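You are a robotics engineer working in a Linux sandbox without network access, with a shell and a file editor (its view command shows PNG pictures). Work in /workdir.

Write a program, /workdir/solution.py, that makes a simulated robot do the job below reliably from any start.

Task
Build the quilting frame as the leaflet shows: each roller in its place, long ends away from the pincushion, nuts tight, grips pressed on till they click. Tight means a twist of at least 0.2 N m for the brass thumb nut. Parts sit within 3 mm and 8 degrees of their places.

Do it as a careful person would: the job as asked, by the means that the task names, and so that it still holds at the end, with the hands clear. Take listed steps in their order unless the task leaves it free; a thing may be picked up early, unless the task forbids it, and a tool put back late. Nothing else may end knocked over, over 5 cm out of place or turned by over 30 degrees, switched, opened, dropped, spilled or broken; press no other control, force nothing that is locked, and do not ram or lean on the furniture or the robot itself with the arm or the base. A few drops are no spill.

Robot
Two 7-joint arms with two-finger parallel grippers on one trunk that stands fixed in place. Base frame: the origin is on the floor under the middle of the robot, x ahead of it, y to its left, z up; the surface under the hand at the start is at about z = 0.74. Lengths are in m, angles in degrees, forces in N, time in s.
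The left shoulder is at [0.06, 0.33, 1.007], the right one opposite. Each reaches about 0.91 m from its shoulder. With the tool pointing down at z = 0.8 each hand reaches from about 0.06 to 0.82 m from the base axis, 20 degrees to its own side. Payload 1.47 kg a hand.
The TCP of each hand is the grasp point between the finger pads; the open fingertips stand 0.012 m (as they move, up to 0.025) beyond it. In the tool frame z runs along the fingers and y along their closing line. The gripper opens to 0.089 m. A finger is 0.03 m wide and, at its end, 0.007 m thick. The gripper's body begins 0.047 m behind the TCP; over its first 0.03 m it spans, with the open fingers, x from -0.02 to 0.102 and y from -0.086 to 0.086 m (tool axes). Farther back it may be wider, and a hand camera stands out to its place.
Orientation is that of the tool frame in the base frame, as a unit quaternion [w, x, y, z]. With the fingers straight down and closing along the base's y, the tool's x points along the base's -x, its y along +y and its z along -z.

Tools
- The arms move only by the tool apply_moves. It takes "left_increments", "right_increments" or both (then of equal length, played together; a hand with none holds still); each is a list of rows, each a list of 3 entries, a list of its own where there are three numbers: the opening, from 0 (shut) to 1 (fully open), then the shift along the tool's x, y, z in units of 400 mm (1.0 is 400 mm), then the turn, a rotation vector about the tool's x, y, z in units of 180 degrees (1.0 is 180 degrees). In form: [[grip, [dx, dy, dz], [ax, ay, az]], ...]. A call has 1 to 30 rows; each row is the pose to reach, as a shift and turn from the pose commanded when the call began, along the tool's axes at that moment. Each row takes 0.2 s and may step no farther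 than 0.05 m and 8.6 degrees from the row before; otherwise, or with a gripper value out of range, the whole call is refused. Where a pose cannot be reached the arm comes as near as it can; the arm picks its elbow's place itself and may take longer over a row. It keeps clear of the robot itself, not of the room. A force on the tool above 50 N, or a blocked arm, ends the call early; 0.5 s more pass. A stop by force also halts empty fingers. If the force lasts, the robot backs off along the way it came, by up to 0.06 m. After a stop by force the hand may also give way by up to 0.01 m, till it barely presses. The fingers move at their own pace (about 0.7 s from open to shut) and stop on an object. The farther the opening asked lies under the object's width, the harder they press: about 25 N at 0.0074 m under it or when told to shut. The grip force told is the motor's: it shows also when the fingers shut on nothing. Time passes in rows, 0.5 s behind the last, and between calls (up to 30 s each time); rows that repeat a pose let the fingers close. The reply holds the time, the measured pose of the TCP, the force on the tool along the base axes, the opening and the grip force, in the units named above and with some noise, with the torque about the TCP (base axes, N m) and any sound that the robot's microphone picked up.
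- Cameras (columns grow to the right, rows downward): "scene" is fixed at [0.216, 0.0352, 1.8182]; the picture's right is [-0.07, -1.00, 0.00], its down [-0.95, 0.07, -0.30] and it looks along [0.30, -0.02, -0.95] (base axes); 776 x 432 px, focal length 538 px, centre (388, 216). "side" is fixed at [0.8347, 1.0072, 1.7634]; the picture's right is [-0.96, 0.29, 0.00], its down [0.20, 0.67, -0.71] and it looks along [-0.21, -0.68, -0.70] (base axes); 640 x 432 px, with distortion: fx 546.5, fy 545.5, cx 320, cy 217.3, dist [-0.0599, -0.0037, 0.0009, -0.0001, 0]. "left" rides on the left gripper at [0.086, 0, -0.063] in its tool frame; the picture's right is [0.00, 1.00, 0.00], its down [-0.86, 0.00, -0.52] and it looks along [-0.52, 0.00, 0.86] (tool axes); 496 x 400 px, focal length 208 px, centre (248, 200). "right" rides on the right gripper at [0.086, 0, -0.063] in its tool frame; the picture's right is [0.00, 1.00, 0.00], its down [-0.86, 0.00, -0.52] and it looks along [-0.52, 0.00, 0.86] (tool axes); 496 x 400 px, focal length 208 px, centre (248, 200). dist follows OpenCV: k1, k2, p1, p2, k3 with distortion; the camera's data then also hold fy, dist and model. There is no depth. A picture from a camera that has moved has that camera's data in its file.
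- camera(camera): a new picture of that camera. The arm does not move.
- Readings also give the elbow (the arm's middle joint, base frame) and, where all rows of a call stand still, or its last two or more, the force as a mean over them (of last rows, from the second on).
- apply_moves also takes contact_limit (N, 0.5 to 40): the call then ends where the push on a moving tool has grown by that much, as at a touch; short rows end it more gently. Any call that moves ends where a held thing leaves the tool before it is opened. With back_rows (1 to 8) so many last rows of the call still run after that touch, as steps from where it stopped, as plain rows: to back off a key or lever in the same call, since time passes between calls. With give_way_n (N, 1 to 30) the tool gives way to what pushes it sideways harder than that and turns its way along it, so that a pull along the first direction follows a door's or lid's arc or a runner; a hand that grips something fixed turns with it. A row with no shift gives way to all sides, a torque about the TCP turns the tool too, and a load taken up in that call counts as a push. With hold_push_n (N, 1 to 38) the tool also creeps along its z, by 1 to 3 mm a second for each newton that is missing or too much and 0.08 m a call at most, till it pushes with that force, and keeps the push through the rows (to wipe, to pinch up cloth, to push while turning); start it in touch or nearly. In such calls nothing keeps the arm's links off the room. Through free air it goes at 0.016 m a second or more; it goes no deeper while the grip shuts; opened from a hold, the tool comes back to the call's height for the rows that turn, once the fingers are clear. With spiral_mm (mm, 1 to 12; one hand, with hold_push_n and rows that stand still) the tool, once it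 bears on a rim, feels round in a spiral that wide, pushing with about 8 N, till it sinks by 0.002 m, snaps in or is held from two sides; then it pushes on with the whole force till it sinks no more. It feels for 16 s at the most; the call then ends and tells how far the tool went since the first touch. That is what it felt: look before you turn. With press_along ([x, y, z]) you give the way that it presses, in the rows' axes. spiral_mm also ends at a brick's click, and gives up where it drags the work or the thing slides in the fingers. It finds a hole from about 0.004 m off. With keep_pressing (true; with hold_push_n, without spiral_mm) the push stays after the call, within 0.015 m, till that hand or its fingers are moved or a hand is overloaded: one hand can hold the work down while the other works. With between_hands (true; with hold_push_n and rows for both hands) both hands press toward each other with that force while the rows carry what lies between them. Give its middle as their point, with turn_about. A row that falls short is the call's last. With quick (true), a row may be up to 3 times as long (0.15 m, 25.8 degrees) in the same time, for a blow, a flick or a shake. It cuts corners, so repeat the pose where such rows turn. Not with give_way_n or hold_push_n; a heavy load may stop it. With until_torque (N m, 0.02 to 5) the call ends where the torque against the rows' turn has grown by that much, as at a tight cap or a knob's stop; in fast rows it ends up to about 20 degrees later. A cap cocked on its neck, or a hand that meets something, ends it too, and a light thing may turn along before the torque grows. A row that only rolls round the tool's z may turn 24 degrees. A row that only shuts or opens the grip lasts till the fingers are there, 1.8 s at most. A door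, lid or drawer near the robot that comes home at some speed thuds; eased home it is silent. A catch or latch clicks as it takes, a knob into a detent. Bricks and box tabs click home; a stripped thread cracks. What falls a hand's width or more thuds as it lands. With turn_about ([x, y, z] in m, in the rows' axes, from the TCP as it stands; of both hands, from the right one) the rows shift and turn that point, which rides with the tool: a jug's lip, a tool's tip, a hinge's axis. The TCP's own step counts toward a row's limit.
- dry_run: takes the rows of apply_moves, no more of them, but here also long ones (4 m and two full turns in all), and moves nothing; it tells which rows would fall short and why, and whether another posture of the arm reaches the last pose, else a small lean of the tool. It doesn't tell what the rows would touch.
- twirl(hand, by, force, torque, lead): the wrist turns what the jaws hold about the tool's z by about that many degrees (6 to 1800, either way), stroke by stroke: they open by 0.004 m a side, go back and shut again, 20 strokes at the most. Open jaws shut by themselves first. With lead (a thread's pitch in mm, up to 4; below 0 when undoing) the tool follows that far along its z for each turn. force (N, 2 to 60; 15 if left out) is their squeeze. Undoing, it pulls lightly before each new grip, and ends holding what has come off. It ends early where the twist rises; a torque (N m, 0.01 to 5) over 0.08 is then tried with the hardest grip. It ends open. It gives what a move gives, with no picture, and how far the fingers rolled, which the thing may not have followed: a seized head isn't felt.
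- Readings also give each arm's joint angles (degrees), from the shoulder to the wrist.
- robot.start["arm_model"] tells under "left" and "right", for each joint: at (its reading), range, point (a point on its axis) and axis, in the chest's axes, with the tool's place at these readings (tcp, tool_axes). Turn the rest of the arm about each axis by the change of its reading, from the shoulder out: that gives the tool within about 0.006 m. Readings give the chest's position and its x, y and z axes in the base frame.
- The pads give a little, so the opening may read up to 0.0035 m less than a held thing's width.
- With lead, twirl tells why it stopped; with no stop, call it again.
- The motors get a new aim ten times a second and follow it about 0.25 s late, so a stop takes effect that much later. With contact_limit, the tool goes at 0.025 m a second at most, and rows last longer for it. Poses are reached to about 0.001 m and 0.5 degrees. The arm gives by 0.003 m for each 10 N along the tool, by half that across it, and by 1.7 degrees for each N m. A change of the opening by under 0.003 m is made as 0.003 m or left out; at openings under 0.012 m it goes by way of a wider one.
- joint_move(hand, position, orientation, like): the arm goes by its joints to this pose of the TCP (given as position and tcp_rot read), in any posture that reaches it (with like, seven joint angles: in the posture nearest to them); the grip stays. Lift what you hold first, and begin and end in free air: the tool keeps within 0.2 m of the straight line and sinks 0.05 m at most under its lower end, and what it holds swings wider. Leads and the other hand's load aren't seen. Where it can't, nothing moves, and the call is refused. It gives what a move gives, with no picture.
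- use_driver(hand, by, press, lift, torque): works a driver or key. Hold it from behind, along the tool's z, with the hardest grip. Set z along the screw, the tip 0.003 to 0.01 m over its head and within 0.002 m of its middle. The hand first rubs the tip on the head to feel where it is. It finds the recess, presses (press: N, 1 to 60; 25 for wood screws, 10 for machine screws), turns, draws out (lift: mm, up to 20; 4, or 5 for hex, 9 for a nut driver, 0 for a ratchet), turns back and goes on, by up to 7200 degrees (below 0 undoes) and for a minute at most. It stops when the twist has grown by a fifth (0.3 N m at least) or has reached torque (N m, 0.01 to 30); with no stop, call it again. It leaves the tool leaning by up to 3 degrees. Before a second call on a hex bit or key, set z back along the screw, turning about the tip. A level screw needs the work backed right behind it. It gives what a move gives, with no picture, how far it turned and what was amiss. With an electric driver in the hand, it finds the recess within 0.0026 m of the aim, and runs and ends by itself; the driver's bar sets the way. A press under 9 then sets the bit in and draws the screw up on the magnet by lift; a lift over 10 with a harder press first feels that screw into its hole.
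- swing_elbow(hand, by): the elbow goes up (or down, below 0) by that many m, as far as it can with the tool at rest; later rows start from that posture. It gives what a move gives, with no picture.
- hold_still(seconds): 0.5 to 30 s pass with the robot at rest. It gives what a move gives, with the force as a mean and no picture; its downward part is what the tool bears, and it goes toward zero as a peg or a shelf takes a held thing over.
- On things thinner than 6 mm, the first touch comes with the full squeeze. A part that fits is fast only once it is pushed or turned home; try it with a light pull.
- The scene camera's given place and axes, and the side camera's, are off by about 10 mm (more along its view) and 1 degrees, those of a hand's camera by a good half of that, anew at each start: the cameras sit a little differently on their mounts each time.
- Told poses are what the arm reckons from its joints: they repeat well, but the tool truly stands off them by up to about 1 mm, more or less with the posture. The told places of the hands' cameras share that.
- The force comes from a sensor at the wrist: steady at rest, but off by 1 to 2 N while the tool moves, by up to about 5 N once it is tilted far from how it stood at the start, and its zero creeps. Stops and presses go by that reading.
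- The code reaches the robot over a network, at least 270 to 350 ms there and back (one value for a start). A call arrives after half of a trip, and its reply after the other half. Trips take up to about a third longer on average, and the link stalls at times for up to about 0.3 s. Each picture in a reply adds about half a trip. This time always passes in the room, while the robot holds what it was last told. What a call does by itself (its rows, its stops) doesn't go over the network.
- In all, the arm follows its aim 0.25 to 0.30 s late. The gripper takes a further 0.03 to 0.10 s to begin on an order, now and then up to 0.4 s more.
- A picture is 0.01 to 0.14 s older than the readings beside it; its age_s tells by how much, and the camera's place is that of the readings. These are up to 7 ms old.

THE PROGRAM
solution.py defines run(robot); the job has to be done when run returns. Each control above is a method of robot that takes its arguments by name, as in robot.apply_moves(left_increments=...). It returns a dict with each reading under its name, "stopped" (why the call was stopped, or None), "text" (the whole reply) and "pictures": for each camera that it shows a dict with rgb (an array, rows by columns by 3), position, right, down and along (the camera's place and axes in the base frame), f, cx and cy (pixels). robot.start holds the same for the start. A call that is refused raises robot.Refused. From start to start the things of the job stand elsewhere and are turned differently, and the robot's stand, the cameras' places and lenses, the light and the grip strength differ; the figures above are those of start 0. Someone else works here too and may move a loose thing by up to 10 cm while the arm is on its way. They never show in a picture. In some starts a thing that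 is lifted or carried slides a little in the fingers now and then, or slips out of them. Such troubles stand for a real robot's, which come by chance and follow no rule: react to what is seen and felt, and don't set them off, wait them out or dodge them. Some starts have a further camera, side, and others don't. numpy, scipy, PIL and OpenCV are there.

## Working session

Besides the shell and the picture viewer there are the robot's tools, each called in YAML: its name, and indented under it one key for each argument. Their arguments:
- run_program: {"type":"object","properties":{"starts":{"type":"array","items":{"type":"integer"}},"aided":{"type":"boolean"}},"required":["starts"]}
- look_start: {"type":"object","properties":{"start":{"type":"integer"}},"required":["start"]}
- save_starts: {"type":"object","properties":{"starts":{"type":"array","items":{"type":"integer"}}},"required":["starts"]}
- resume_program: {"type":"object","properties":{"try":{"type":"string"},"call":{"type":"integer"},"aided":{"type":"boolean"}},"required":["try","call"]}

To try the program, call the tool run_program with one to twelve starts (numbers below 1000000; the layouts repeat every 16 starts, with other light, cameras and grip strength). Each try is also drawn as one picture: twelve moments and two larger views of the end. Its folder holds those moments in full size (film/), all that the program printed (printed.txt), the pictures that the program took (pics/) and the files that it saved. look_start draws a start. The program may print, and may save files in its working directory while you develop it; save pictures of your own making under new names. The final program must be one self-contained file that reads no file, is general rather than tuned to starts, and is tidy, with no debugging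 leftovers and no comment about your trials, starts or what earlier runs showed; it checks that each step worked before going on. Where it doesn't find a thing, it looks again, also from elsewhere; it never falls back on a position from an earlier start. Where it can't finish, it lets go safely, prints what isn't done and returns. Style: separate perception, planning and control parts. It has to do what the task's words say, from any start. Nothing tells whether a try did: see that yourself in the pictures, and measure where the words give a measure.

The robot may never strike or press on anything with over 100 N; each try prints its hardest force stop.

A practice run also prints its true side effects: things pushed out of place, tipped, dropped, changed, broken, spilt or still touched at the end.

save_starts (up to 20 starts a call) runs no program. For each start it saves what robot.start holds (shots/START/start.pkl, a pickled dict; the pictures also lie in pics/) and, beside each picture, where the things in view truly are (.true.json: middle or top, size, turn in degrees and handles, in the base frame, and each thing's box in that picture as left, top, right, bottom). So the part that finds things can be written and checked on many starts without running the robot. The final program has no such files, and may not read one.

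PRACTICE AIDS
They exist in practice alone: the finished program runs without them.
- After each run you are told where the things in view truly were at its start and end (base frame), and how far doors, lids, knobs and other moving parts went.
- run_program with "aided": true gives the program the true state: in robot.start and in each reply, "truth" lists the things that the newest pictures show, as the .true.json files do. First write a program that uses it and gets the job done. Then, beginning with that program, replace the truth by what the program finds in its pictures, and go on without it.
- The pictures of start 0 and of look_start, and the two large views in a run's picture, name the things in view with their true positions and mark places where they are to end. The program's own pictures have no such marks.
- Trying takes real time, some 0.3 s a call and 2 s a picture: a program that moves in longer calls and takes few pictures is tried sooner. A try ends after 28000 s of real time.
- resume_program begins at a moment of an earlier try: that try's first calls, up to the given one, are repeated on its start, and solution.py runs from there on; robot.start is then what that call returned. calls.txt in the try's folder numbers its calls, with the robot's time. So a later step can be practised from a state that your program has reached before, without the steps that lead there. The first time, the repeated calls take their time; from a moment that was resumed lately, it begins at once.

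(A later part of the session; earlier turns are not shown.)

View /workdir/pics/sc0.png

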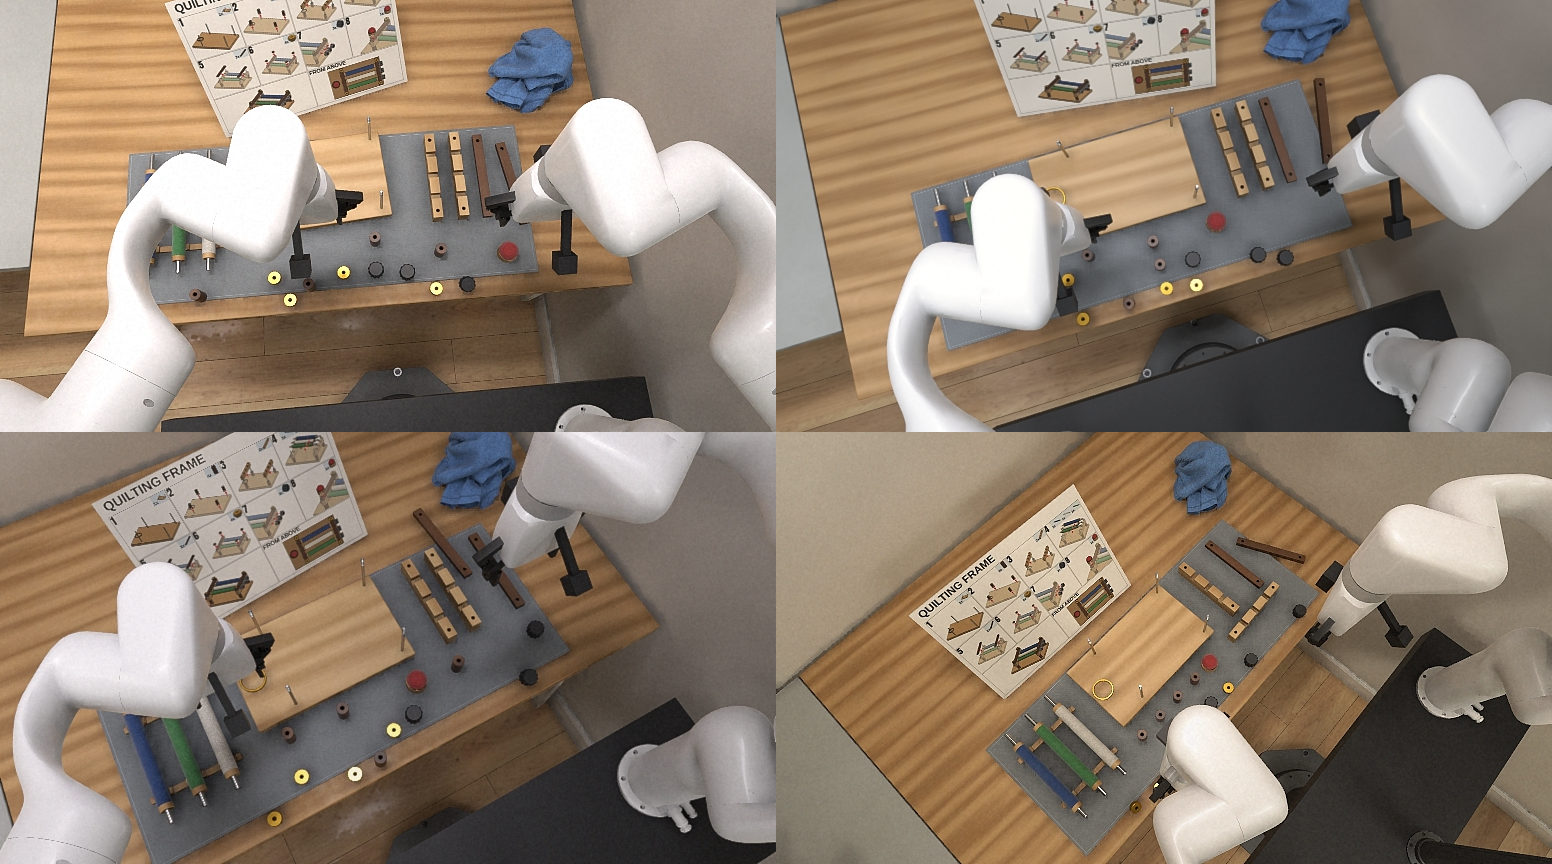

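View /workdir/pics/sc1.png

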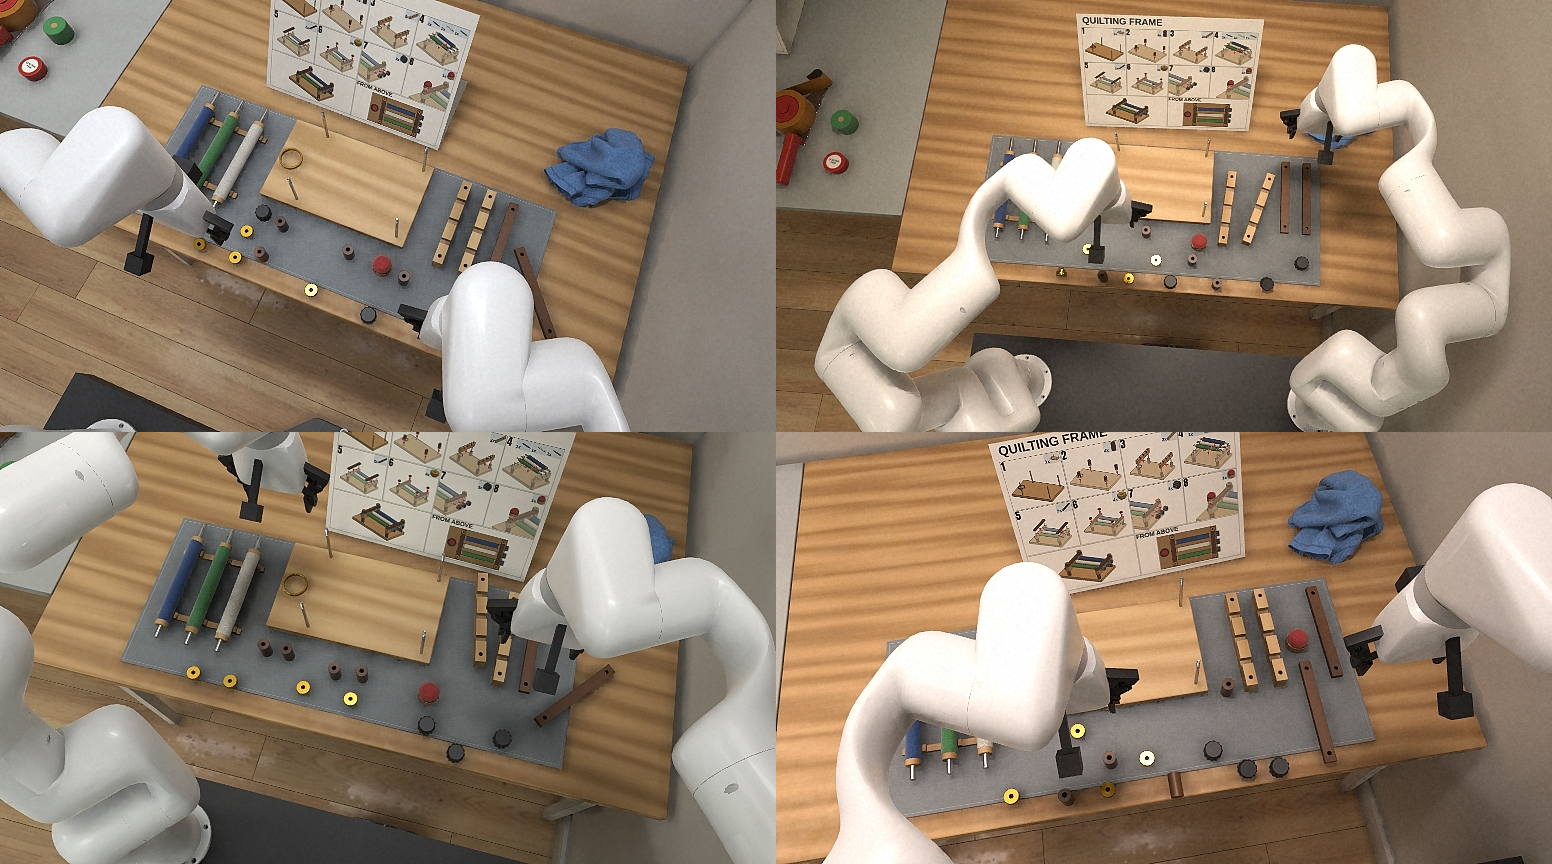

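View /workdir/pics/sc2.png

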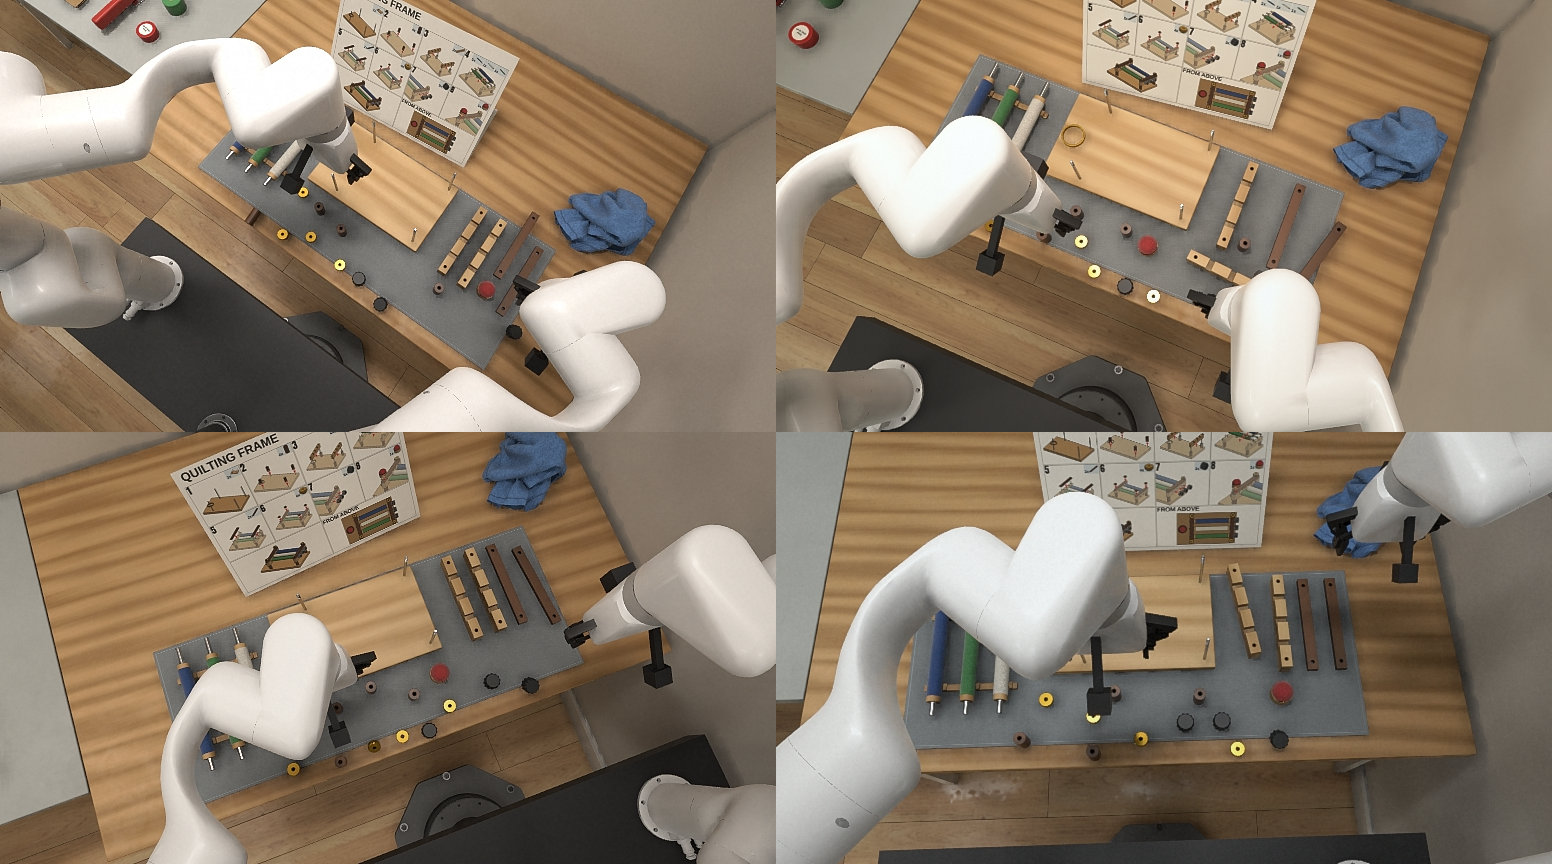

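View /workdir/pics/sc3.png

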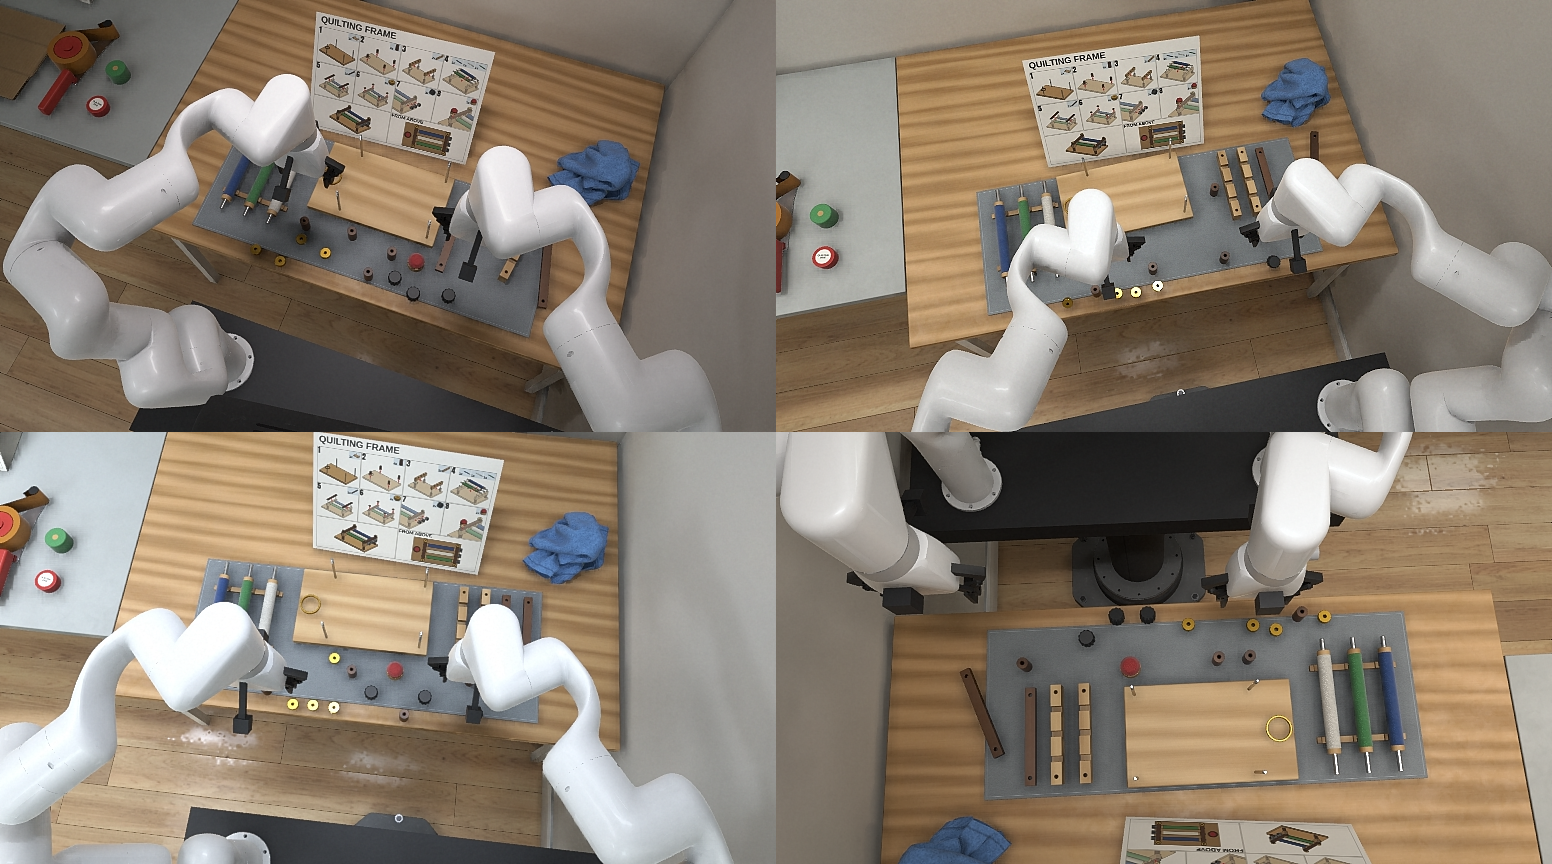

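```bash
cd /workdir; python3 -c "
import json,glob,pickle
for s in range(7,16):
    print('---',s)
    seen={}
    for c in ['scene','left','right','side']:
        try: d=json.load(open(f'shots/{s}/pics/000_{c}.true.json'))
        except Exception as e: print('no',c); continue
        for t in d['things']:
            k=(t['name'],tuple(t['centre']))
            seen.setdefault(k,[t,[]])[1].append(c[:2])
    for k in sorted(seen):
        t=seen[k][0]
        if t['name']=='cloth roller' and t['centre'][1]>0.4: continue
        print(t['name'][-5:],*t['centre'],int(t['yaw']),t['tilt'],end=' | ')
    print()
for s in range(16):
    d=pickle.load(open(f'shots/{s}/start.pkl','rb'))
    print(s,d['left_position'],d['right_position'],d['chest position'],d['pictures']['left']['f'],d['pictures']['right']['f'],d['pictures']['left']['rgb'].shape,d['pictures']['scene']['rgb'].shape,[k for k in d['pictures']['left'] if k=='dist'],[k for k in d['pictures']['scene'] if k=='dist'])
"
```

```text
--- 7
b nut 0.373 0.175 0.748 168 3 | b nut 0.386 0.332 0.753 -74 0 | b nut 0.478 0.213 0.753 58 0 | oller 0.567 0.369 0.767 90 90 | cheek 0.597 -0.15 0.763 -90 0 | cheek 0.597 -0.097 0.763 -90 0 | shion 0.582 -0.2 0.765 -97 0 |  base 0.607 0.138 0.807 -90 0 | d leg 0.362 0.063 0.75 -90 90 | d leg 0.37 0.243 0.76 90 0 | d leg 0.417 0.164 0.766 -46 0 | d leg 0.511 -0.055 0.766 65 0 | p bar 0.449 -0.203 0.752 -91 0 | p bar 0.597 -0.256 0.752 -90 0 | 
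--- 8
b nut 0.318 0.16 0.747 110 0 | b nut 0.351 0.1 0.753 153 0 | b nut 0.428 0.184 0.753 174 0 | oller 0.517 0.269 0.767 90 90 | oller 0.517 0.329 0.767 90 90 | oller 0.517 0.389 0.767 90 90 | cheek 0.547 -0.25 0.763 -90 0 | cheek 0.547 -0.197 0.763 -90 0 | shion 0.482 -0.302 0.765 24 0 |  base 0.557 0.038 0.807 -90 0 | d leg 0.311 0.247 0.75 95 90 | d leg 0.404 0.048 0.766 106 0 | d leg 0.417 0.123 0.766 -90 0 | d leg 0.42 -0.212 0.766 26 0 | p bar 0.547 -0.356 0.752 -90 0 | p bar 0.616 -0.307 0.752 91 0 | 
--- 9
b nut 0.417 -0.06 0.747 -1 0 | b nut 0.424 0.296 0.748 16 4 | b nut 0.462 0.113 0.753 90 0 | oller 0.617 0.319 0.767 90 90 | oller 0.617 0.379 0.767 90 90 | cheek 0.509 -0.186 0.763 175 0 | cheek 0.647 -0.147 0.763 -90 0 | shion 0.504 -0.012 0.765 17 0 |  base 0.657 0.088 0.807 -90 0 | d leg 0.443 0.184 0.766 105 0 | d leg 0.511 0.143 0.766 -70 0 | d leg 0.515 0.038 0.766 -102 0 | d leg 0.576 -0.187 0.766 39 0 | p bar 0.604 -0.33 0.752 74 0 | p bar 0.647 -0.253 0.752 -90 0 | 
--- 10
b nut 0.371 0.119 0.748 14 3 | b nut 0.374 0.179 0.751 -113 42 | b nut 0.385 0.343 0.753 172 0 | oller 0.567 0.369 0.767 90 90 | cheek 0.597 -0.15 0.763 -90 0 | cheek 0.597 -0.097 0.763 -90 0 | shion 0.464 0.003 0.765 -90 0 |  base 0.607 0.138 0.807 -90 0 | d leg 0.366 0.25 0.76 -137 0 | d leg 0.44 0.069 0.766 5 0 | d leg 0.467 0.223 0.766 -90 0 | d leg 0.483 0.145 0.766 15 0 | p bar 0.573 -0.262 0.752 95 0 | p bar 0.597 -0.203 0.752 -90 0 | 
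--- 11
b nut 0.313 -0.152 0.747 179 0 | b nut 0.379 0.102 0.753 -77 0 | b nut 0.412 0.188 0.753 -68 0 | oller 0.517 0.269 0.767 90 90 | oller 0.517 0.329 0.767 90 90 | oller 0.517 0.389 0.767 90 90 | cheek 0.547 -0.25 0.763 -90 0 | cheek 0.574 -0.181 0.763 99 0 | shion 0.411 -0.239 0.765 -115 0 |  base 0.557 0.038 0.807 -90 0 | d leg 0.312 0.101 0.76 -129 0 | d leg 0.338 0.226 0.766 -45 0 | d leg 0.407 -0.089 0.766 108 0 | d leg 0.417 0.063 0.766 -90 0 | p bar 0.547 -0.356 0.752 -90 0 | p bar 0.547 -0.303 0.752 -90 0 | 
--- 12
b nut 0.314 0.306 0.747 -79 0 | b nut 0.322 0.372 0.748 -143 3 | b nut 0.38 0.279 0.753 84 0 | oller 0.517 0.369 0.767 90 90 | cheek 0.53 -0.216 0.763 79 0 | cheek 0.609 -0.129 0.763 -81 0 | shion 0.414 0.003 0.765 -90 0 |  base 0.557 0.138 0.807 -90 0 | d leg 0.348 0.098 0.766 92 0 | d leg 0.413 0.063 0.766 -135 0 | d leg 0.417 0.283 0.766 -90 0 | d leg 0.43 0.168 0.766 -178 0 | p bar 0.499 -0.289 0.752 98 0 | p bar 0.506 -0.057 0.752 88 0 | 
--- 13
b nut 0.423 0.034 0.748 1 3 | b nut 0.423 0.134 0.748 81 4 | b nut 0.426 0.255 0.751 58 45 | oller 0.617 0.269 0.767 90 90 | oller 0.617 0.329 0.767 90 90 | oller 0.617 0.389 0.767 90 90 | cheek 0.647 -0.25 0.763 -90 0 | cheek 0.647 -0.197 0.763 -90 0 | shion 0.501 -0.259 0.765 164 0 |  base 0.668 0.074 0.807 -88 0 | d leg 0.435 0.183 0.766 -51 0 | d leg 0.457 -0.14 0.766 66 0 | d leg 0.464 0.038 0.766 1 0 | d leg 0.639 -0.157 0.766 -36 0 | p bar 0.647 -0.303 0.752 -90 0 | p bar 0.673 -0.44 0.746 -107 180 | 
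--- 14
b nut 0.413 0.274 0.747 158 0 | b nut 0.416 0.227 0.747 93 0 | b nut 0.532 0.193 0.753 8 0 | oller 0.617 0.369 0.767 90 90 | cheek 0.647 -0.15 0.763 -90 0 | cheek 0.647 -0.097 0.763 -90 0 | shion 0.517 0.048 0.765 82 0 |  base 0.657 0.138 0.807 -90 0 | d leg 0.413 0.016 0.76 -75 0 | d leg 0.439 0.339 0.766 86 0 | d leg 0.502 0.147 0.766 125 0 | d leg 0.512 -0.128 0.766 -16 0 | p bar 0.647 -0.256 0.752 -90 0 | p bar 0.647 -0.203 0.752 -90 0 | 
--- 15
b nut 0.39 0.382 0.753 70 0 | b nut 0.401 0.238 0.753 -48 0 | b nut 0.412 0.283 0.753 90 0 | oller 0.567 0.369 0.767 90 90 | cheek 0.597 -0.15 0.763 -90 0 | cheek 0.597 -0.097 0.763 -90 0 | shion 0.474 -0.008 0.765 -1 0 |  base 0.607 0.138 0.807 -90 0 | d leg 0.385 0.331 0.766 -16 0 | d leg 0.461 -0.212 0.766 -41 0 | d leg 0.467 0.163 0.766 -90 0 | d leg 0.467 0.223 0.766 -90 0 | p bar 0.547 -0.297 0.751 113 7 | p bar 0.597 -0.203 0.752 -90 0 | 
0 [0.4431, 0.1347, 1.0631] [0.4171, -0.1993, 1.0734] [0.0, 0.0001, 1.0069] 207.9 207.9 (400, 496, 3) (432, 776, 3) [] []
1 [0.4232, 0.1867, 1.0426] [0.3899, -0.249, 1.0622] [-0.0, -0.0001, 1.0072] 207.9 207.9 (400, 496, 3) (432, 776, 3) [] []
2 [0.4768, 0.2408, 1.0019] [0.4181, -0.1969, 1.0755] [-0.0001, 0.0, 1.0069] 207.9 207.9 (400, 496, 3) (432, 776, 3) [] []
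3 [0.401, 0.2312, 1.0364] [0.3756, -0.1122, 1.0719] [-0.0001, -0.0001, 1.0071] 207.9 207.9 (400, 496, 3) (432, 776, 3) [] []
4 [0.4554, 0.2667, 1.0174] [0.4329, -0.1629, 1.0425] [0.0, 0.0001, 1.0069] 207.9 207.9 (400, 496, 3) (432, 776, 3) [] []
5 [0.3654, 0.1418, 1.0916] [0.6108, -0.2658, 0.9982] [-0.0001, -0.0002, 1.007] 207.9 207.9 (400, 496, 3) (432, 776, 3) [] []
6 [0.5942, 0.268, 1.0042] [0.4326, -0.1653, 1.037] [-0.0001, 0.0, 1.007] 207.9 207.9 (400, 496, 3) (432, 776, 3) [] []
7 [0.4239, 0.1859, 1.0439] [0.4088, -0.2166, 1.0805] [0.0, 0.0001, 1.0073] 207.9 207.9 (400, 496, 3) (432, 776, 3) [] []
8 [0.4561, 0.0761, 1.029] [0.4479, -0.3818, 1.0106] [0.0001, 0.0, 1.0072] 207.9 207.9 (400, 496, 3) (432, 776, 3) [] []
9 [0.4432, 0.1335, 1.0255] [0.4135, -0.2075, 1.0218] [0.0, -0.0002, 1.007] 207.9 207.9 (400, 496, 3) (432, 776, 3) [] []
10 [0.4889, 0.2147, 0.9896] [0.4143, -0.2068, 1.0519] [-0.0001, 0.0, 1.0071] 207.9 207.9 (400, 496, 3) (432, 776, 3) [] []
11 [0.3884, 0.0459, 1.0982] [0.5663, -0.3387, 1.0213] [-0.0, 0.0001, 1.0069] 207.9 207.9 (400, 496, 3) (432, 776, 3) [] []
12 [0.4338, 0.2567, 1.0181] [0.3783, -0.1028, 1.0875] [0.0, -0.0001, 1.0069] 207.9 207.9 (400, 496, 3) (432, 776, 3) [] []
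13 [0.4405, 0.1421, 0.995] [0.412, -0.2105, 1.0272] [-0.0002, -0.0, 1.007] 207.9 207.9 (400, 496, 3) (432, 776, 3) [] []
14 [0.3778, 0.267, 1.0963] [0.4523, -0.1007, 1.0088] [0.0, 0.0001, 1.0071] 207.9 207.9 (400, 496, 3) (432, 776, 3) [] []
15 [0.4182, 0.1967, 1.0145] [0.4209, -0.2531, 1.0984] [-0.0001, -0.0001, 1.0069] 207.9 207.9 (400, 496, 3) (432, 776, 3) [] []
```

```bash
mkdir -p /workdir/dev; cd /workdir; cat > dev/base0.py <<'EOF'
import numpy as np, time, pickle
from scipy.spatial.transform import Rotation as Rot
from PIL import Image
def q2R(q): return Rot.from_quat([q[1],q[2],q[3],q[0]]).as_matrix()
def R2q(R):
    q=Rot.from_matrix(R).as_quat(); return [float(q[3]),float(q[0]),float(q[1]),float(q[2])]
DOWN=np.diag([-1.,1,-1])
def Rz(a): return Rot.from_euler('z',a,degrees=True).as_matrix()
def Ry(a): return Rot.from_euler('y',a,degrees=True).as_matrix()
def Rx(a): return Rot.from_euler('x',a,degrees=True).as_matrix()
class Arm:
    def __init__(s,robot,side):
        s.r=robot; s.side=side; s.take(robot.start); s.g=min(1,s.open/0.089)
    def take(s,d):
        s.d=d; k=s.side
        s.p=np.array(d[k+'_position']); s.R=q2R(d[k+'_tcp_rot']); s.open=d[k+'_opening']; s.F=np.array(d[k+'_ft_force']); s.T=np.array(d[k+'_torque']); s.q=d[k+'_joint angles']
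    def rows(s,p,R,g,step=0.04,ang=8):
        dp=s.R.T@(np.array(p)-s.p); rv=Rot.from_matrix(s.R.T@R).as_rotvec(degrees=True)
        n=max(1,int(np.ceil(max(np.linalg.norm(dp)/step,np.linalg.norm(rv)/ang))))
        return [[float(g),list(map(float,dp*(i+1)/n/0.4)),list(map(float,rv*(i+1)/n/180))] for i in range(n)]
    def go(s,p,R=None,g=None,step=0.04,ang=8,**kw):
        R=s.R if R is None else R
        if g is not None: s.g=g
        while True:
            rows=s.rows(p,R,s.g,step,ang)
            d=s.r.apply_moves(**{s.side+'_increments':rows[:30]},**kw); s.take(d)
            if len(rows)<=30 or d['stopped']: return d
    def pic(s,name=None,cam=None):
        cam=cam or s.side
        d=s.r.camera(camera=cam); P=d['pictures'][cam]
        if name:
            Image.fromarray(np.asarray(P['rgb'])).save(name+'.png'); pickle.dump({k:(np.asarray(v) if k=='rgb' else v) for k,v in dict(P).items()},open(name+'.pkl','wb'))
        return P
def look_pose(cam_pos,target,yaw=0):
    """tool pose so that the hand camera at cam_pos looks at target"""
    a=np.array(target)-np.array(cam_pos); a/=np.linalg.norm(a)
    r=Rz(yaw)@np.array([0,1.,0]); r-=a*(r@a); r/=np.linalg.norm(r)
    dn=np.cross(a,r)
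    C=np.c_[r,dn,a]
    Ct=np.c_[[0,1,0],[-0.8562,0,-0.5166],[-0.5166,0,0.8562]]
    R=C@Ct.T
    return np.array(cam_pos)-R@np.array([0.086,0,-0.063]),R
EOF
cat dev/base0.py > solution.py; cat >> solution.py <<'EOF'
def run(robot):
    L=Arm(robot,'left'); R=Arm(robot,'right')
    print([k for k in robot.start]); print(robot.start.get('truth'))
    t=time.time()
    d=R.go([0.35,-0.4,1.1],DOWN); print(time.time()-t,d['text'],list(d['pictures'])); t=time.time()
    L.take(d)
    d=L.go([0.35,0.45,1.1],DOWN); print(time.time()-t,d['text'],list(d['pictures']))
    L.pic('a_scene','scene'); L.pic('a_side','side')
    d=L.go([0.55,0.15,1.1],Ry(-20)@DOWN); print(d['text']); L.pic('a1')
    d=L.go([0.55,0.15,1.0],Ry(-20)@DOWN); print(d['text']); L.pic('a2')
    print(robot.dry_run(left_increments=[[1,[-0.8,0,0],[0,0,0]]]))
EOF
```

```text
(no output)
```

run_program:
  starts: [0]
  aided: true

```text
start 0: the program ran to its end; ended at 14 s after 9 calls; force stops 0; side effects: none; picture: runs/002_start0/film.png
truly, at the start (base frame, m): quilting frame base middle [0.606, 0.162, 0.807], turned -86.0 degrees; round leg middle [0.389, 0.389, 0.766], turned 14.0 degrees; round leg middle [0.391, 0.171, 0.766], turned -88.0 degrees; round leg middle [0.439, -0.094, 0.766], turned 164.0 degrees; round leg middle [0.473, 0.035, 0.766], turned -101.0 degrees; notched cheek middle [0.597, -0.097, 0.763], turned -90.0 degrees; top bar middle [0.597, -0.203, 0.752], turned -90.0 degrees; notched cheek middle [0.597, -0.15, 0.763], turned -90.0 degrees; top bar middle [0.575, -0.264, 0.752], turned -82.0 degrees; cloth roller middle [0.567, 0.429, 0.767], turned 90.0 degrees; cloth roller middle [0.567, 0.369, 0.767], turned 90.0 degrees; cloth roller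 middle [0.567, 0.489, 0.767], turned 90.0 degrees; pincushion middle [0.426, -0.231, 0.765], turned 162.0 degrees; brass thumb nut middle [0.413, 0.241, 0.753], turned -61.0 degrees; brass thumb nut middle [0.367, 0.212, 0.747], turned -13.0 degrees; brass thumb nut middle [0.365, -0.079, 0.747], turned -87.0 degrees
truly, at the end (base frame, m): quilting frame base middle [0.606, 0.162, 0.807], turned -86.0 degrees; round leg middle [0.389, 0.389, 0.766], turned 14.0 degrees; round leg middle [0.391, 0.171, 0.766], turned -88.0 degrees; round leg middle [0.439, -0.094, 0.766], turned 164.0 degrees; round leg middle [0.473, 0.035, 0.766], turned -101.0 degrees; notched cheek middle [0.597, -0.097, 0.763], turned -90.0 degrees; top bar middle [0.597, -0.203, 0.752], turned -90.0 degrees; notched cheek middle [0.597, -0.15, 0.763], turned -90.0 degrees; top bar middle [0.575, -0.264, 0.752], turned -82.0 degrees; cloth roller middle [0.567, 0.429, 0.767], turned 90.0 degrees; cloth roller middle [0.567, 0.369, 0.767], turned 90.0 degrees; cloth roller middle [0.567, 0.489, 0.767], turned 90.0 degrees; pincushion middle [0.426, -0.231, 0.765], turned 162.0 degrees; brass thumb nut middle [0.413, 0.241, 0.753], turned -61.0 degrees; brass thumb nut middle [0.367, 0.212, 0.747], turned -13.0 degrees; brass thumb nut middle [0.365, -0.079, 0.747], turned -87.0 degrees
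t pose from here)', 'left hand would fall short': 'row 1 (row 1: the arm is stretched; short by 0.08 m and 0.0 degrees; no clear posture reaches the last pose from here)', 'truth': [{'name': 'quilting frame base', 'centre': [0.606, 0.162, 0.807], 'size': [0.32, 0.19, 0.122], 'yaw': -86.0, 'tilt': 0, 'foot_top_z': [0.746, 0.868]}, {'name': 'round leg', 'centre': [0.389, 0.389, 0.766], 'size': [0.022, 0.021, 0.04], 'yaw': 14.0, 'tilt': 0, 'foot_top_z': [0.746, 0.786]}, {'name': 'round leg', 'centre': [0.391, 0.171, 0.766], 'size': [0.022, 0.021, 0.04], 'yaw': -88.0, 'tilt': 0, 'foot_top_z': [0.746, 0.786]}, {'name': 'round leg', 'centre': [0.439, -0.094, 0.766], 'size': [0.022, 0.021, 0.04], 'yaw': 164.0, 'tilt': 0, 'foot_top_z': [0.746, 0.786]}, {'name': 'round leg', 'centre': [0.473, 0.035, 0.766], 'size': [0.022, 0.021, 0.04], 'yaw': -101.0, 'tilt': 0, 'foot_top_z': [0.746, 0.786]}, {'name': 'notched cheek', 'centre': [0.597, -0.097, 0.763], 'size': [0.02, 0.185, 0.034], 'yaw': -90.0, 'tilt': 0, 'foot_top_z': [0.746, 0.78]}, {'name': 'top bar', 'centre': [0.597, -0.203, 0.752], 'size': [0.02, 0.185, 0.012], 'yaw': -90.0, 'tilt': 0, 'foot_top_z': [0.746, 0.758]}, {'name': 'notched cheek', 'centre': [0.597, -0.15, 0.763], 'size': [0.02, 0.185, 0.034], 'yaw': -90.0, 'tilt': 0, 'foot_top_z': [0.746, 0.78]}, {'name': 'top bar', 'centre': [0.575, -0.264, 0.752], 'size': [0.02, 0.185, 0.012], 'yaw': -82.0, 'tilt': 0, 'foot_top_z': [0.746, 0.758]}, {'name': 'cloth roller', 'centre': [0.567, 0.429, 0.767], 'size': [0.026, 0.026, 0.26], 'yaw': 90.0, 'tilt': 90, 'foot_top_z': [0.753, 0.781]}, {'name': 'cloth roller', 'centre': [0.567, 0.369, 0.767], 'size': [0.026, 0.026, 0.26], 'yaw': 90.0, 'tilt': 90, 'foot_top_z': [0.753, 0.781]}, {'name': 'cloth roller', 'centre': [0.567, 0.489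, 0.767], 'size': [0.026, 0.026, 0.26], 'yaw': 90.0, 'tilt': 90, 'foot_top_z': [0.753, 0.781]}, {'name': 'pincushion', 'centre': [0.426, -0.231, 0.765], 'size': [0.04, 0.04, 0.038], 'yaw': 162.0, 'tilt': 0, 'foot_top_z': [0.746, 0.784]}, {'name': 'brass thumb nut', 'centre': [0.413, 0.241, 0.753], 'size': [0.026, 0.026, 0.015], 'yaw': -61.0, 'tilt': 0, 'foot_top_z': [0.746, 0.761]}, {'name': 'brass thumb nut', 'centre': [0.367, 0.212, 0.747], 'size': [0.026, 0.026, 0.015], 'yaw': -13.0, 'tilt': 0, 'foot_top_z': [0.74, 0.755]}, {'name': 'brass thumb nut', 'centre': [0.365, -0.079, 0.747], 'size': [0.026, 0.026, 0.015], 'yaw': -87.0, 'tilt': 0, 'foot_top_z': [0.74, 0.755]}], 'pictures': {}}
```

```bash
cd /workdir; ls -R runs/002_start0 | head -50; cut -c1-300 runs/002_start0/printed.txt | head -80; cat runs/002_start0/calls.txt | cut -c1-200
```

```text
runs/002_start0:
a1.pkl
a1.png
a2.pkl
a2.png
a_scene.pkl
a_scene.png
a_side.pkl
a_side.png
calls.txt
film
film.png
pics
printed.txt
solution.py

runs/002_start0/film:
00_0s.png
01_0s.png
02_6s.png
03_6s.png
04_6s.png
05_6s.png
06_6s.png
07_13s.png
08_13s.png
09_13s.png
10_14s.png
11_14s.png

runs/002_start0/pics:
000_left.json
000_left.png
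000_right.json
000_right.png
000_scene.json
000_scene.png
000_side.json
000_side.png
004_scene.json
004_scene.png
005_side.json
005_side.png
007_left.json
007_left.png
010_left.json
010_left.png
['stopped', 'text', 't', 'left_position', 'left_tcp_rot', 'left_ft_force', 'left_torque', 'left_opening', 'left_grasp_force', 'left_joint angles', 'left_elbow', 'right_position', 'right_tcp_rot', 'right_ft_force', 'right_torque', 'right_opening', 'right_grasp_force', 'right_joint angles', 'right_elb
[{'name': 'quilting frame base', 'centre': [0.606, 0.162, 0.807], 'size': [0.32, 0.19, 0.122], 'yaw': -86.0, 'tilt': 0, 'foot_top_z': [0.746, 0.868]}, {'name': 'round leg', 'centre': [0.389, 0.389, 0.766], 'size': [0.022, 0.021, 0.04], 'yaw': 14.0, 'tilt': 0, 'foot_top_z': [0.746, 0.786]}, {'name': 
1.118835210800171 t: 2.0
left_position: [0.4429, 0.1343, 1.0629]
left_tcp_rot: [0.0, -0.001, 1.0, 0.0]
left_ft_force: [-0.1, -0.2, 0.0]
left_torque: [0.02, -0.03, 0.0]
left_opening: 0.0888
left_grasp_force: 0.1
left_joint angles: [42.2, -9.9, -13.7, 111.5, -2.4, 78.1, -150.8]
left_elbow: [0.0681, 0.339, 1.304]
right_position: [0.4092, -0.224, 1.076]
right_tcp_rot: [0.0, 0.0, 1.0, -0.001]
right_ft_force: [-0.1, -0.1, -0.2]
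right_torque: [0.01, -0.01, -0.01]
right_opening: 0.0888
right_grasp_force: 0.1
right_joint angles: [27.7, -22.3, -8.7, 120.7, -3.4, 81.4, -159.8]
right_elbow: [0.008, -0.3659, 1.2981]
right joints allow a turn about the tool's z of: [360.0, -20.0]
the right forearm leant on something, up to 34 N
chest position: [0.0, 0.0001, 1.0069]
chest axes: [[1.0, 0.0, 0.0], [0.0, 1.0, 0.0], [0.0, 0.0, 1.0]]
stops so far: 1
stopped in row 3 (right hand): the arm was blocked (forearm on something outside); the commanded pose is now the measured one []
2.1557421684265137 t: 5.6
left_position: [0.3513, 0.4498, 1.1]
left_tcp_rot: [0.0, -0.001, 1.0, 0.0]
left_ft_force: [-0.1, 0.0, -0.1]
left_torque: [0.0, -0.01, 0.01]
left_opening: 0.0888
left_grasp_force: 0.0
left_joint angles: [43.0, -47.7, -39.5, 121.8, -28.4, 97.5, -169.9]
left_elbow: [-0.0559, 0.484, 1.2341]
right_position: [0.4092, -0.224, 1.076]
right_tcp_rot: [0.0, 0.0, 1.0, -0.001]
right_ft_force: [-0.1, -0.1, 0.1]
right_torque: [0.03, -0.02, 0.0]
right_opening: 0.0888
right_grasp_force: 0.0
right_joint angles: [27.8, -22.3, -8.7, 120.7, -3.4, 81.5, -159.8]
right_elbow: [0.008, -0.3659, 1.2981]
left joints allow a turn about the tool's z of: [60.0, -360.0]
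chest position: [0.0, 0.0001, 1.0069]
chest axes: [[1.0, 0.0, 0.0], [0.0, 1.0, 0.0], [0.0, 0.0, 1.0]]
stops so far: 1 []
t: 10.6
left_position: [0.5482, 0.1507, 1.101]
left_tcp_rot: [0.174, 0.0, 0.985, -0.001]
left_ft_force: [0.1, -0.4, 0.8]
left_torque: [0.06, 0.03, 0.02]
left_opening: 0.0888
left_grasp_force: 0.0
left_joint angles: [65.6, -8.7, -39.3, 108.3, -16.1, 61.0, -148.6]
left_elbow: [0.088, 0.348, 1.303]
right_position: [0.4092, -0.224, 1.076]
right_tcp_rot: [0.0, 0.0, 1.0, -0.001]
right_ft_force: [0.1, 0.0, -0.2]
right_torque: [0.0, 0.01, 0.0]
right_opening: 0.0888
right_grasp_force: 0.0
right_joint angles: [27.8, -22.3, -8.7, 120.7, -3.4, 81.5, -159.8]
right_elbow: [0.008, -0.3659, 1.2981]
left joints allow a turn about the tool's z of: [50.0, -320.0]
chest position: [0.0, 0.0001, 1.0069]
chest axes: [[1.0, 0.0, 0.0], [0.0, 1.0, 0.0], [0.0, 0.0, 1.0]]
stops so far: 1
t: 12.8
left_position: [0.5497, 0.1508, 0.9995]
left_tcp_rot: [0.174, 0.0, 0.985, 0.0]
left_ft_force: [0.2, -0.1, 0.3]
left_torque: [-0.01, 0.03, 0.0]
left_opening: 0.0888
left_grasp_force: 0.0
left_joint angles: [63.5, -5.0, -40.1, 121.9, -15.7, 44.4, -147.3]
left_elbow: [0.0969, 0.3319, 1.3021]
right_position: [0.4093, -0.2239, 1.076]
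right_tcp_rot: [0.0, 0.0, 1.0, -0.001]
right_ft_force: [0.2, -0.1, -0.3]
right_torque: [0.03, 0.03, 0.0]
1 2.0 s apply_moves
2 5.6 s apply_moves
3 6.0 s camera
4 6.7 s camera
5 10.6 s apply_moves
6 11.0 s camera
7 12.8 s apply_moves
8 13.2 s camera
9 13.8 s dry_run
```

View /workdir/runs/002_start0/film.png

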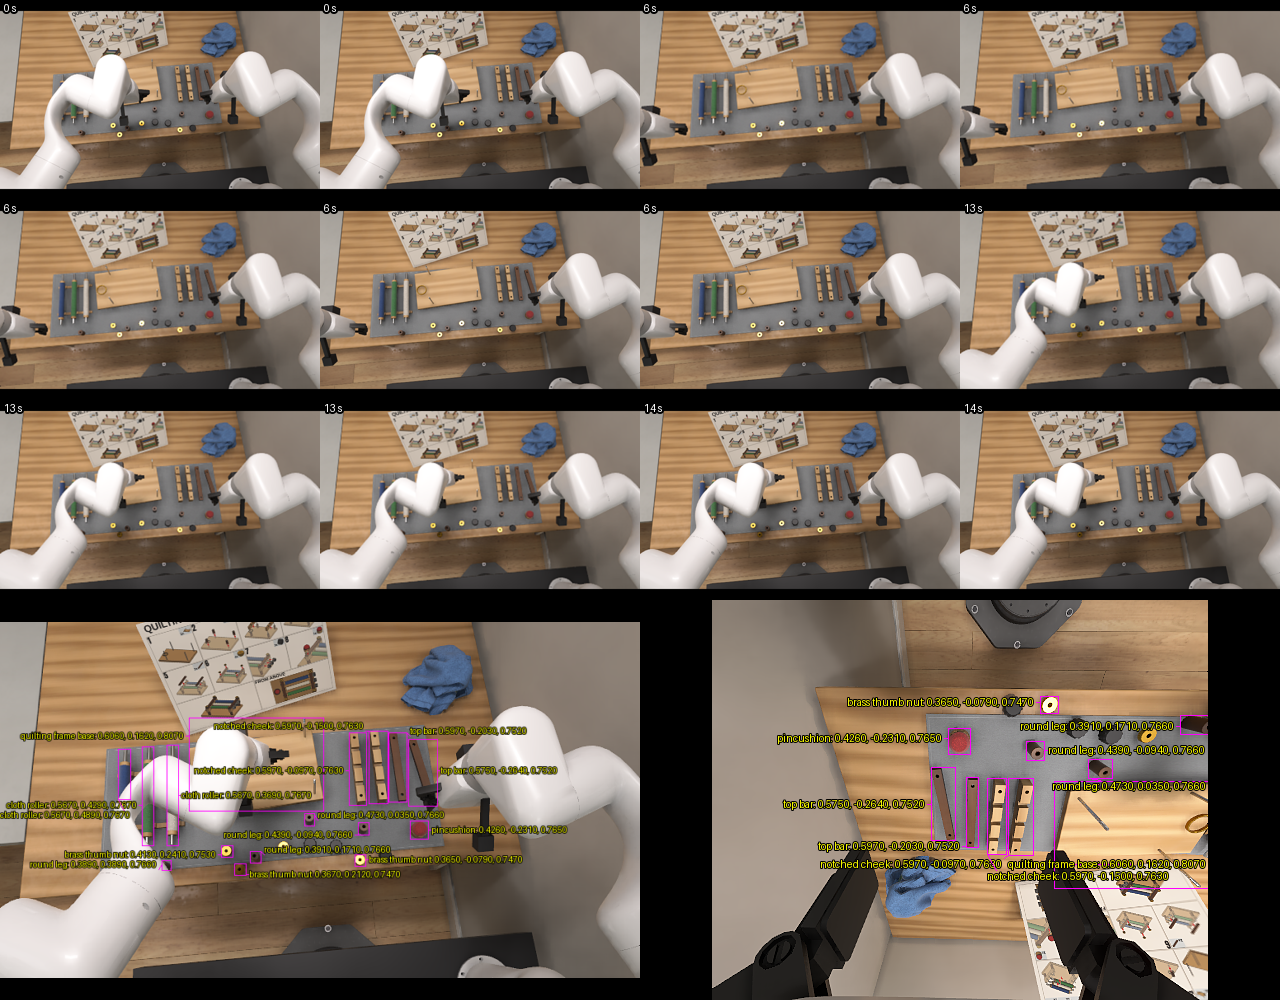

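```bash
cd /workdir; python3 -c "
from PIL import Image
im=Image.open('runs/002_start0/a2.png'); im.resize((496*3,400*3),Image.BICUBIC).save('pics/t.png')"
```

```text
(no output)
```

View /workdir/pics/t.png

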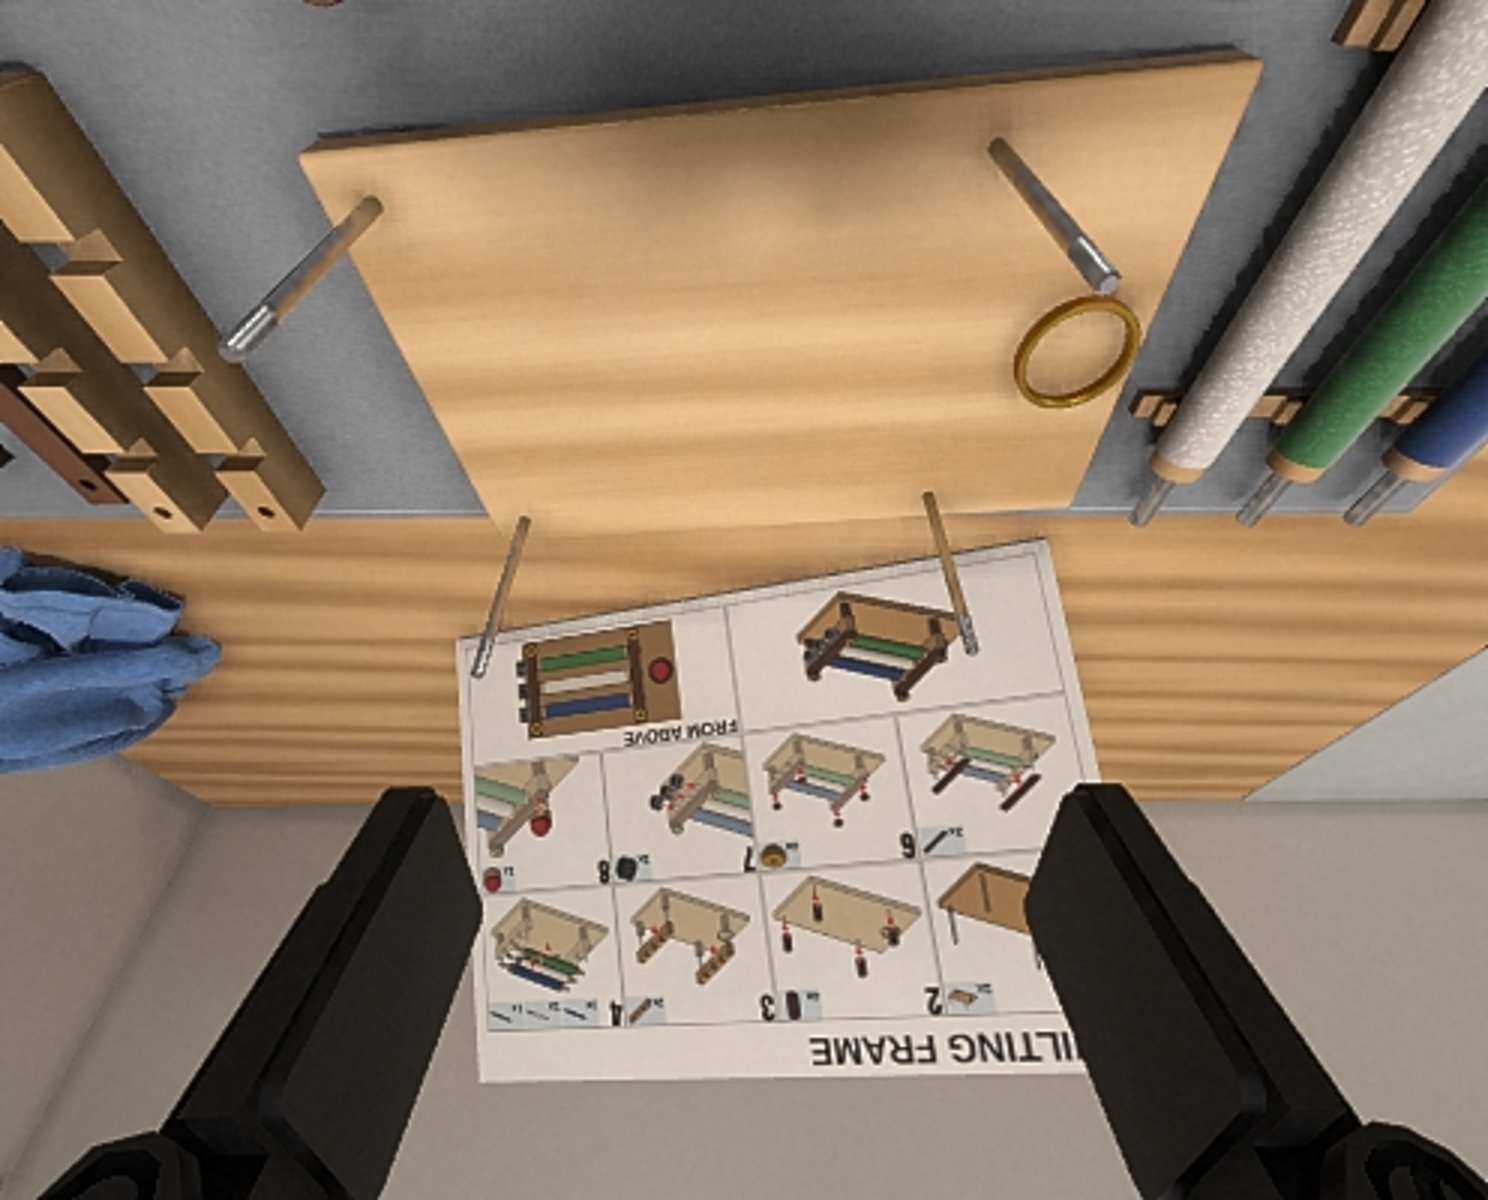

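```bash
cd /workdir; cat > dev/geo.py <<'EOF'
import numpy as np, pickle, json
def load(p): return pickle.load(open(p,'rb'))
def ray(P,u,v):
    d=np.array(P['along'])+np.array(P['right'])*(u-P['cx'])/P['f']+np.array(P['down'])*(v-P['cy'])/P['f']
    return np.array(P['position']),d/np.linalg.norm(d)
def onz(P,u,v,z):
    o,d=ray(P,u,v); return o+d*(z-o[2])/d[2]
def tri(obs):
    A=np.zeros((3,3));b=np.zeros(3)
    for P,u,v in obs:
        o,d=ray(P,u,v); M=np.eye(3)-np.outer(d,d); A+=M;b+=M@o
    return np.linalg.solve(A,b)
def proj(P,X):
    d=np.asarray(X)-P['position']; z=d@np.array(P['along'])
    return np.stack([P['cx']+P['f']*(d@np.array(P['right']))/z,P['cy']+P['f']*(d@np.array(P['down']))/z],-1)
EOF
python3 -c "
import sys; sys.path.insert(0,'dev')
from geo import *
a=load('runs/002_start0/a2.pkl'); s=load('runs/002_start0/a_scene.pkl')
print(onz(a,458/3,640/3,0.745),onz(a,1045/3,540/3,0.745))
print(tri([(a,458/3,640/3),(s,408,80)]),tri([(a,1045/3,540/3),(s,226,136)]))
print(onz(a,480/3,1082/3,0.95),onz(a,480/3,1082/3,0.9),onz(a,480/3,1082/3,0.98))
print(onz(s,632,283,0.74),onz(s,574,10,0.74),onz(s,25,336,0.74))
print(onz(s,548,370,0.),onz(s,540,295,0.))
"
```

```text
[ 0.85119757 -0.07596602  0.745     ] [0.73825917 0.34511597 0.745     ]
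[ 0.85455146 -0.06615502  0.75093836] [0.77006119 0.36176138 0.71640978]
[ 4.40638163 -1.17843675  0.95      ] [ 6.90227169 -2.01654316  0.9       ] [ 2.9088476  -0.67557291  0.98      ]
[ 0.37176667 -0.4709239   0.74      ] [ 1.02935824 -0.47021906  0.74      ] [0.35747819 0.73912779 0.74      ]
[ 0.21771102 -0.48642354  0.        ] [ 0.46157563 -0.49918136  0.        ]
```

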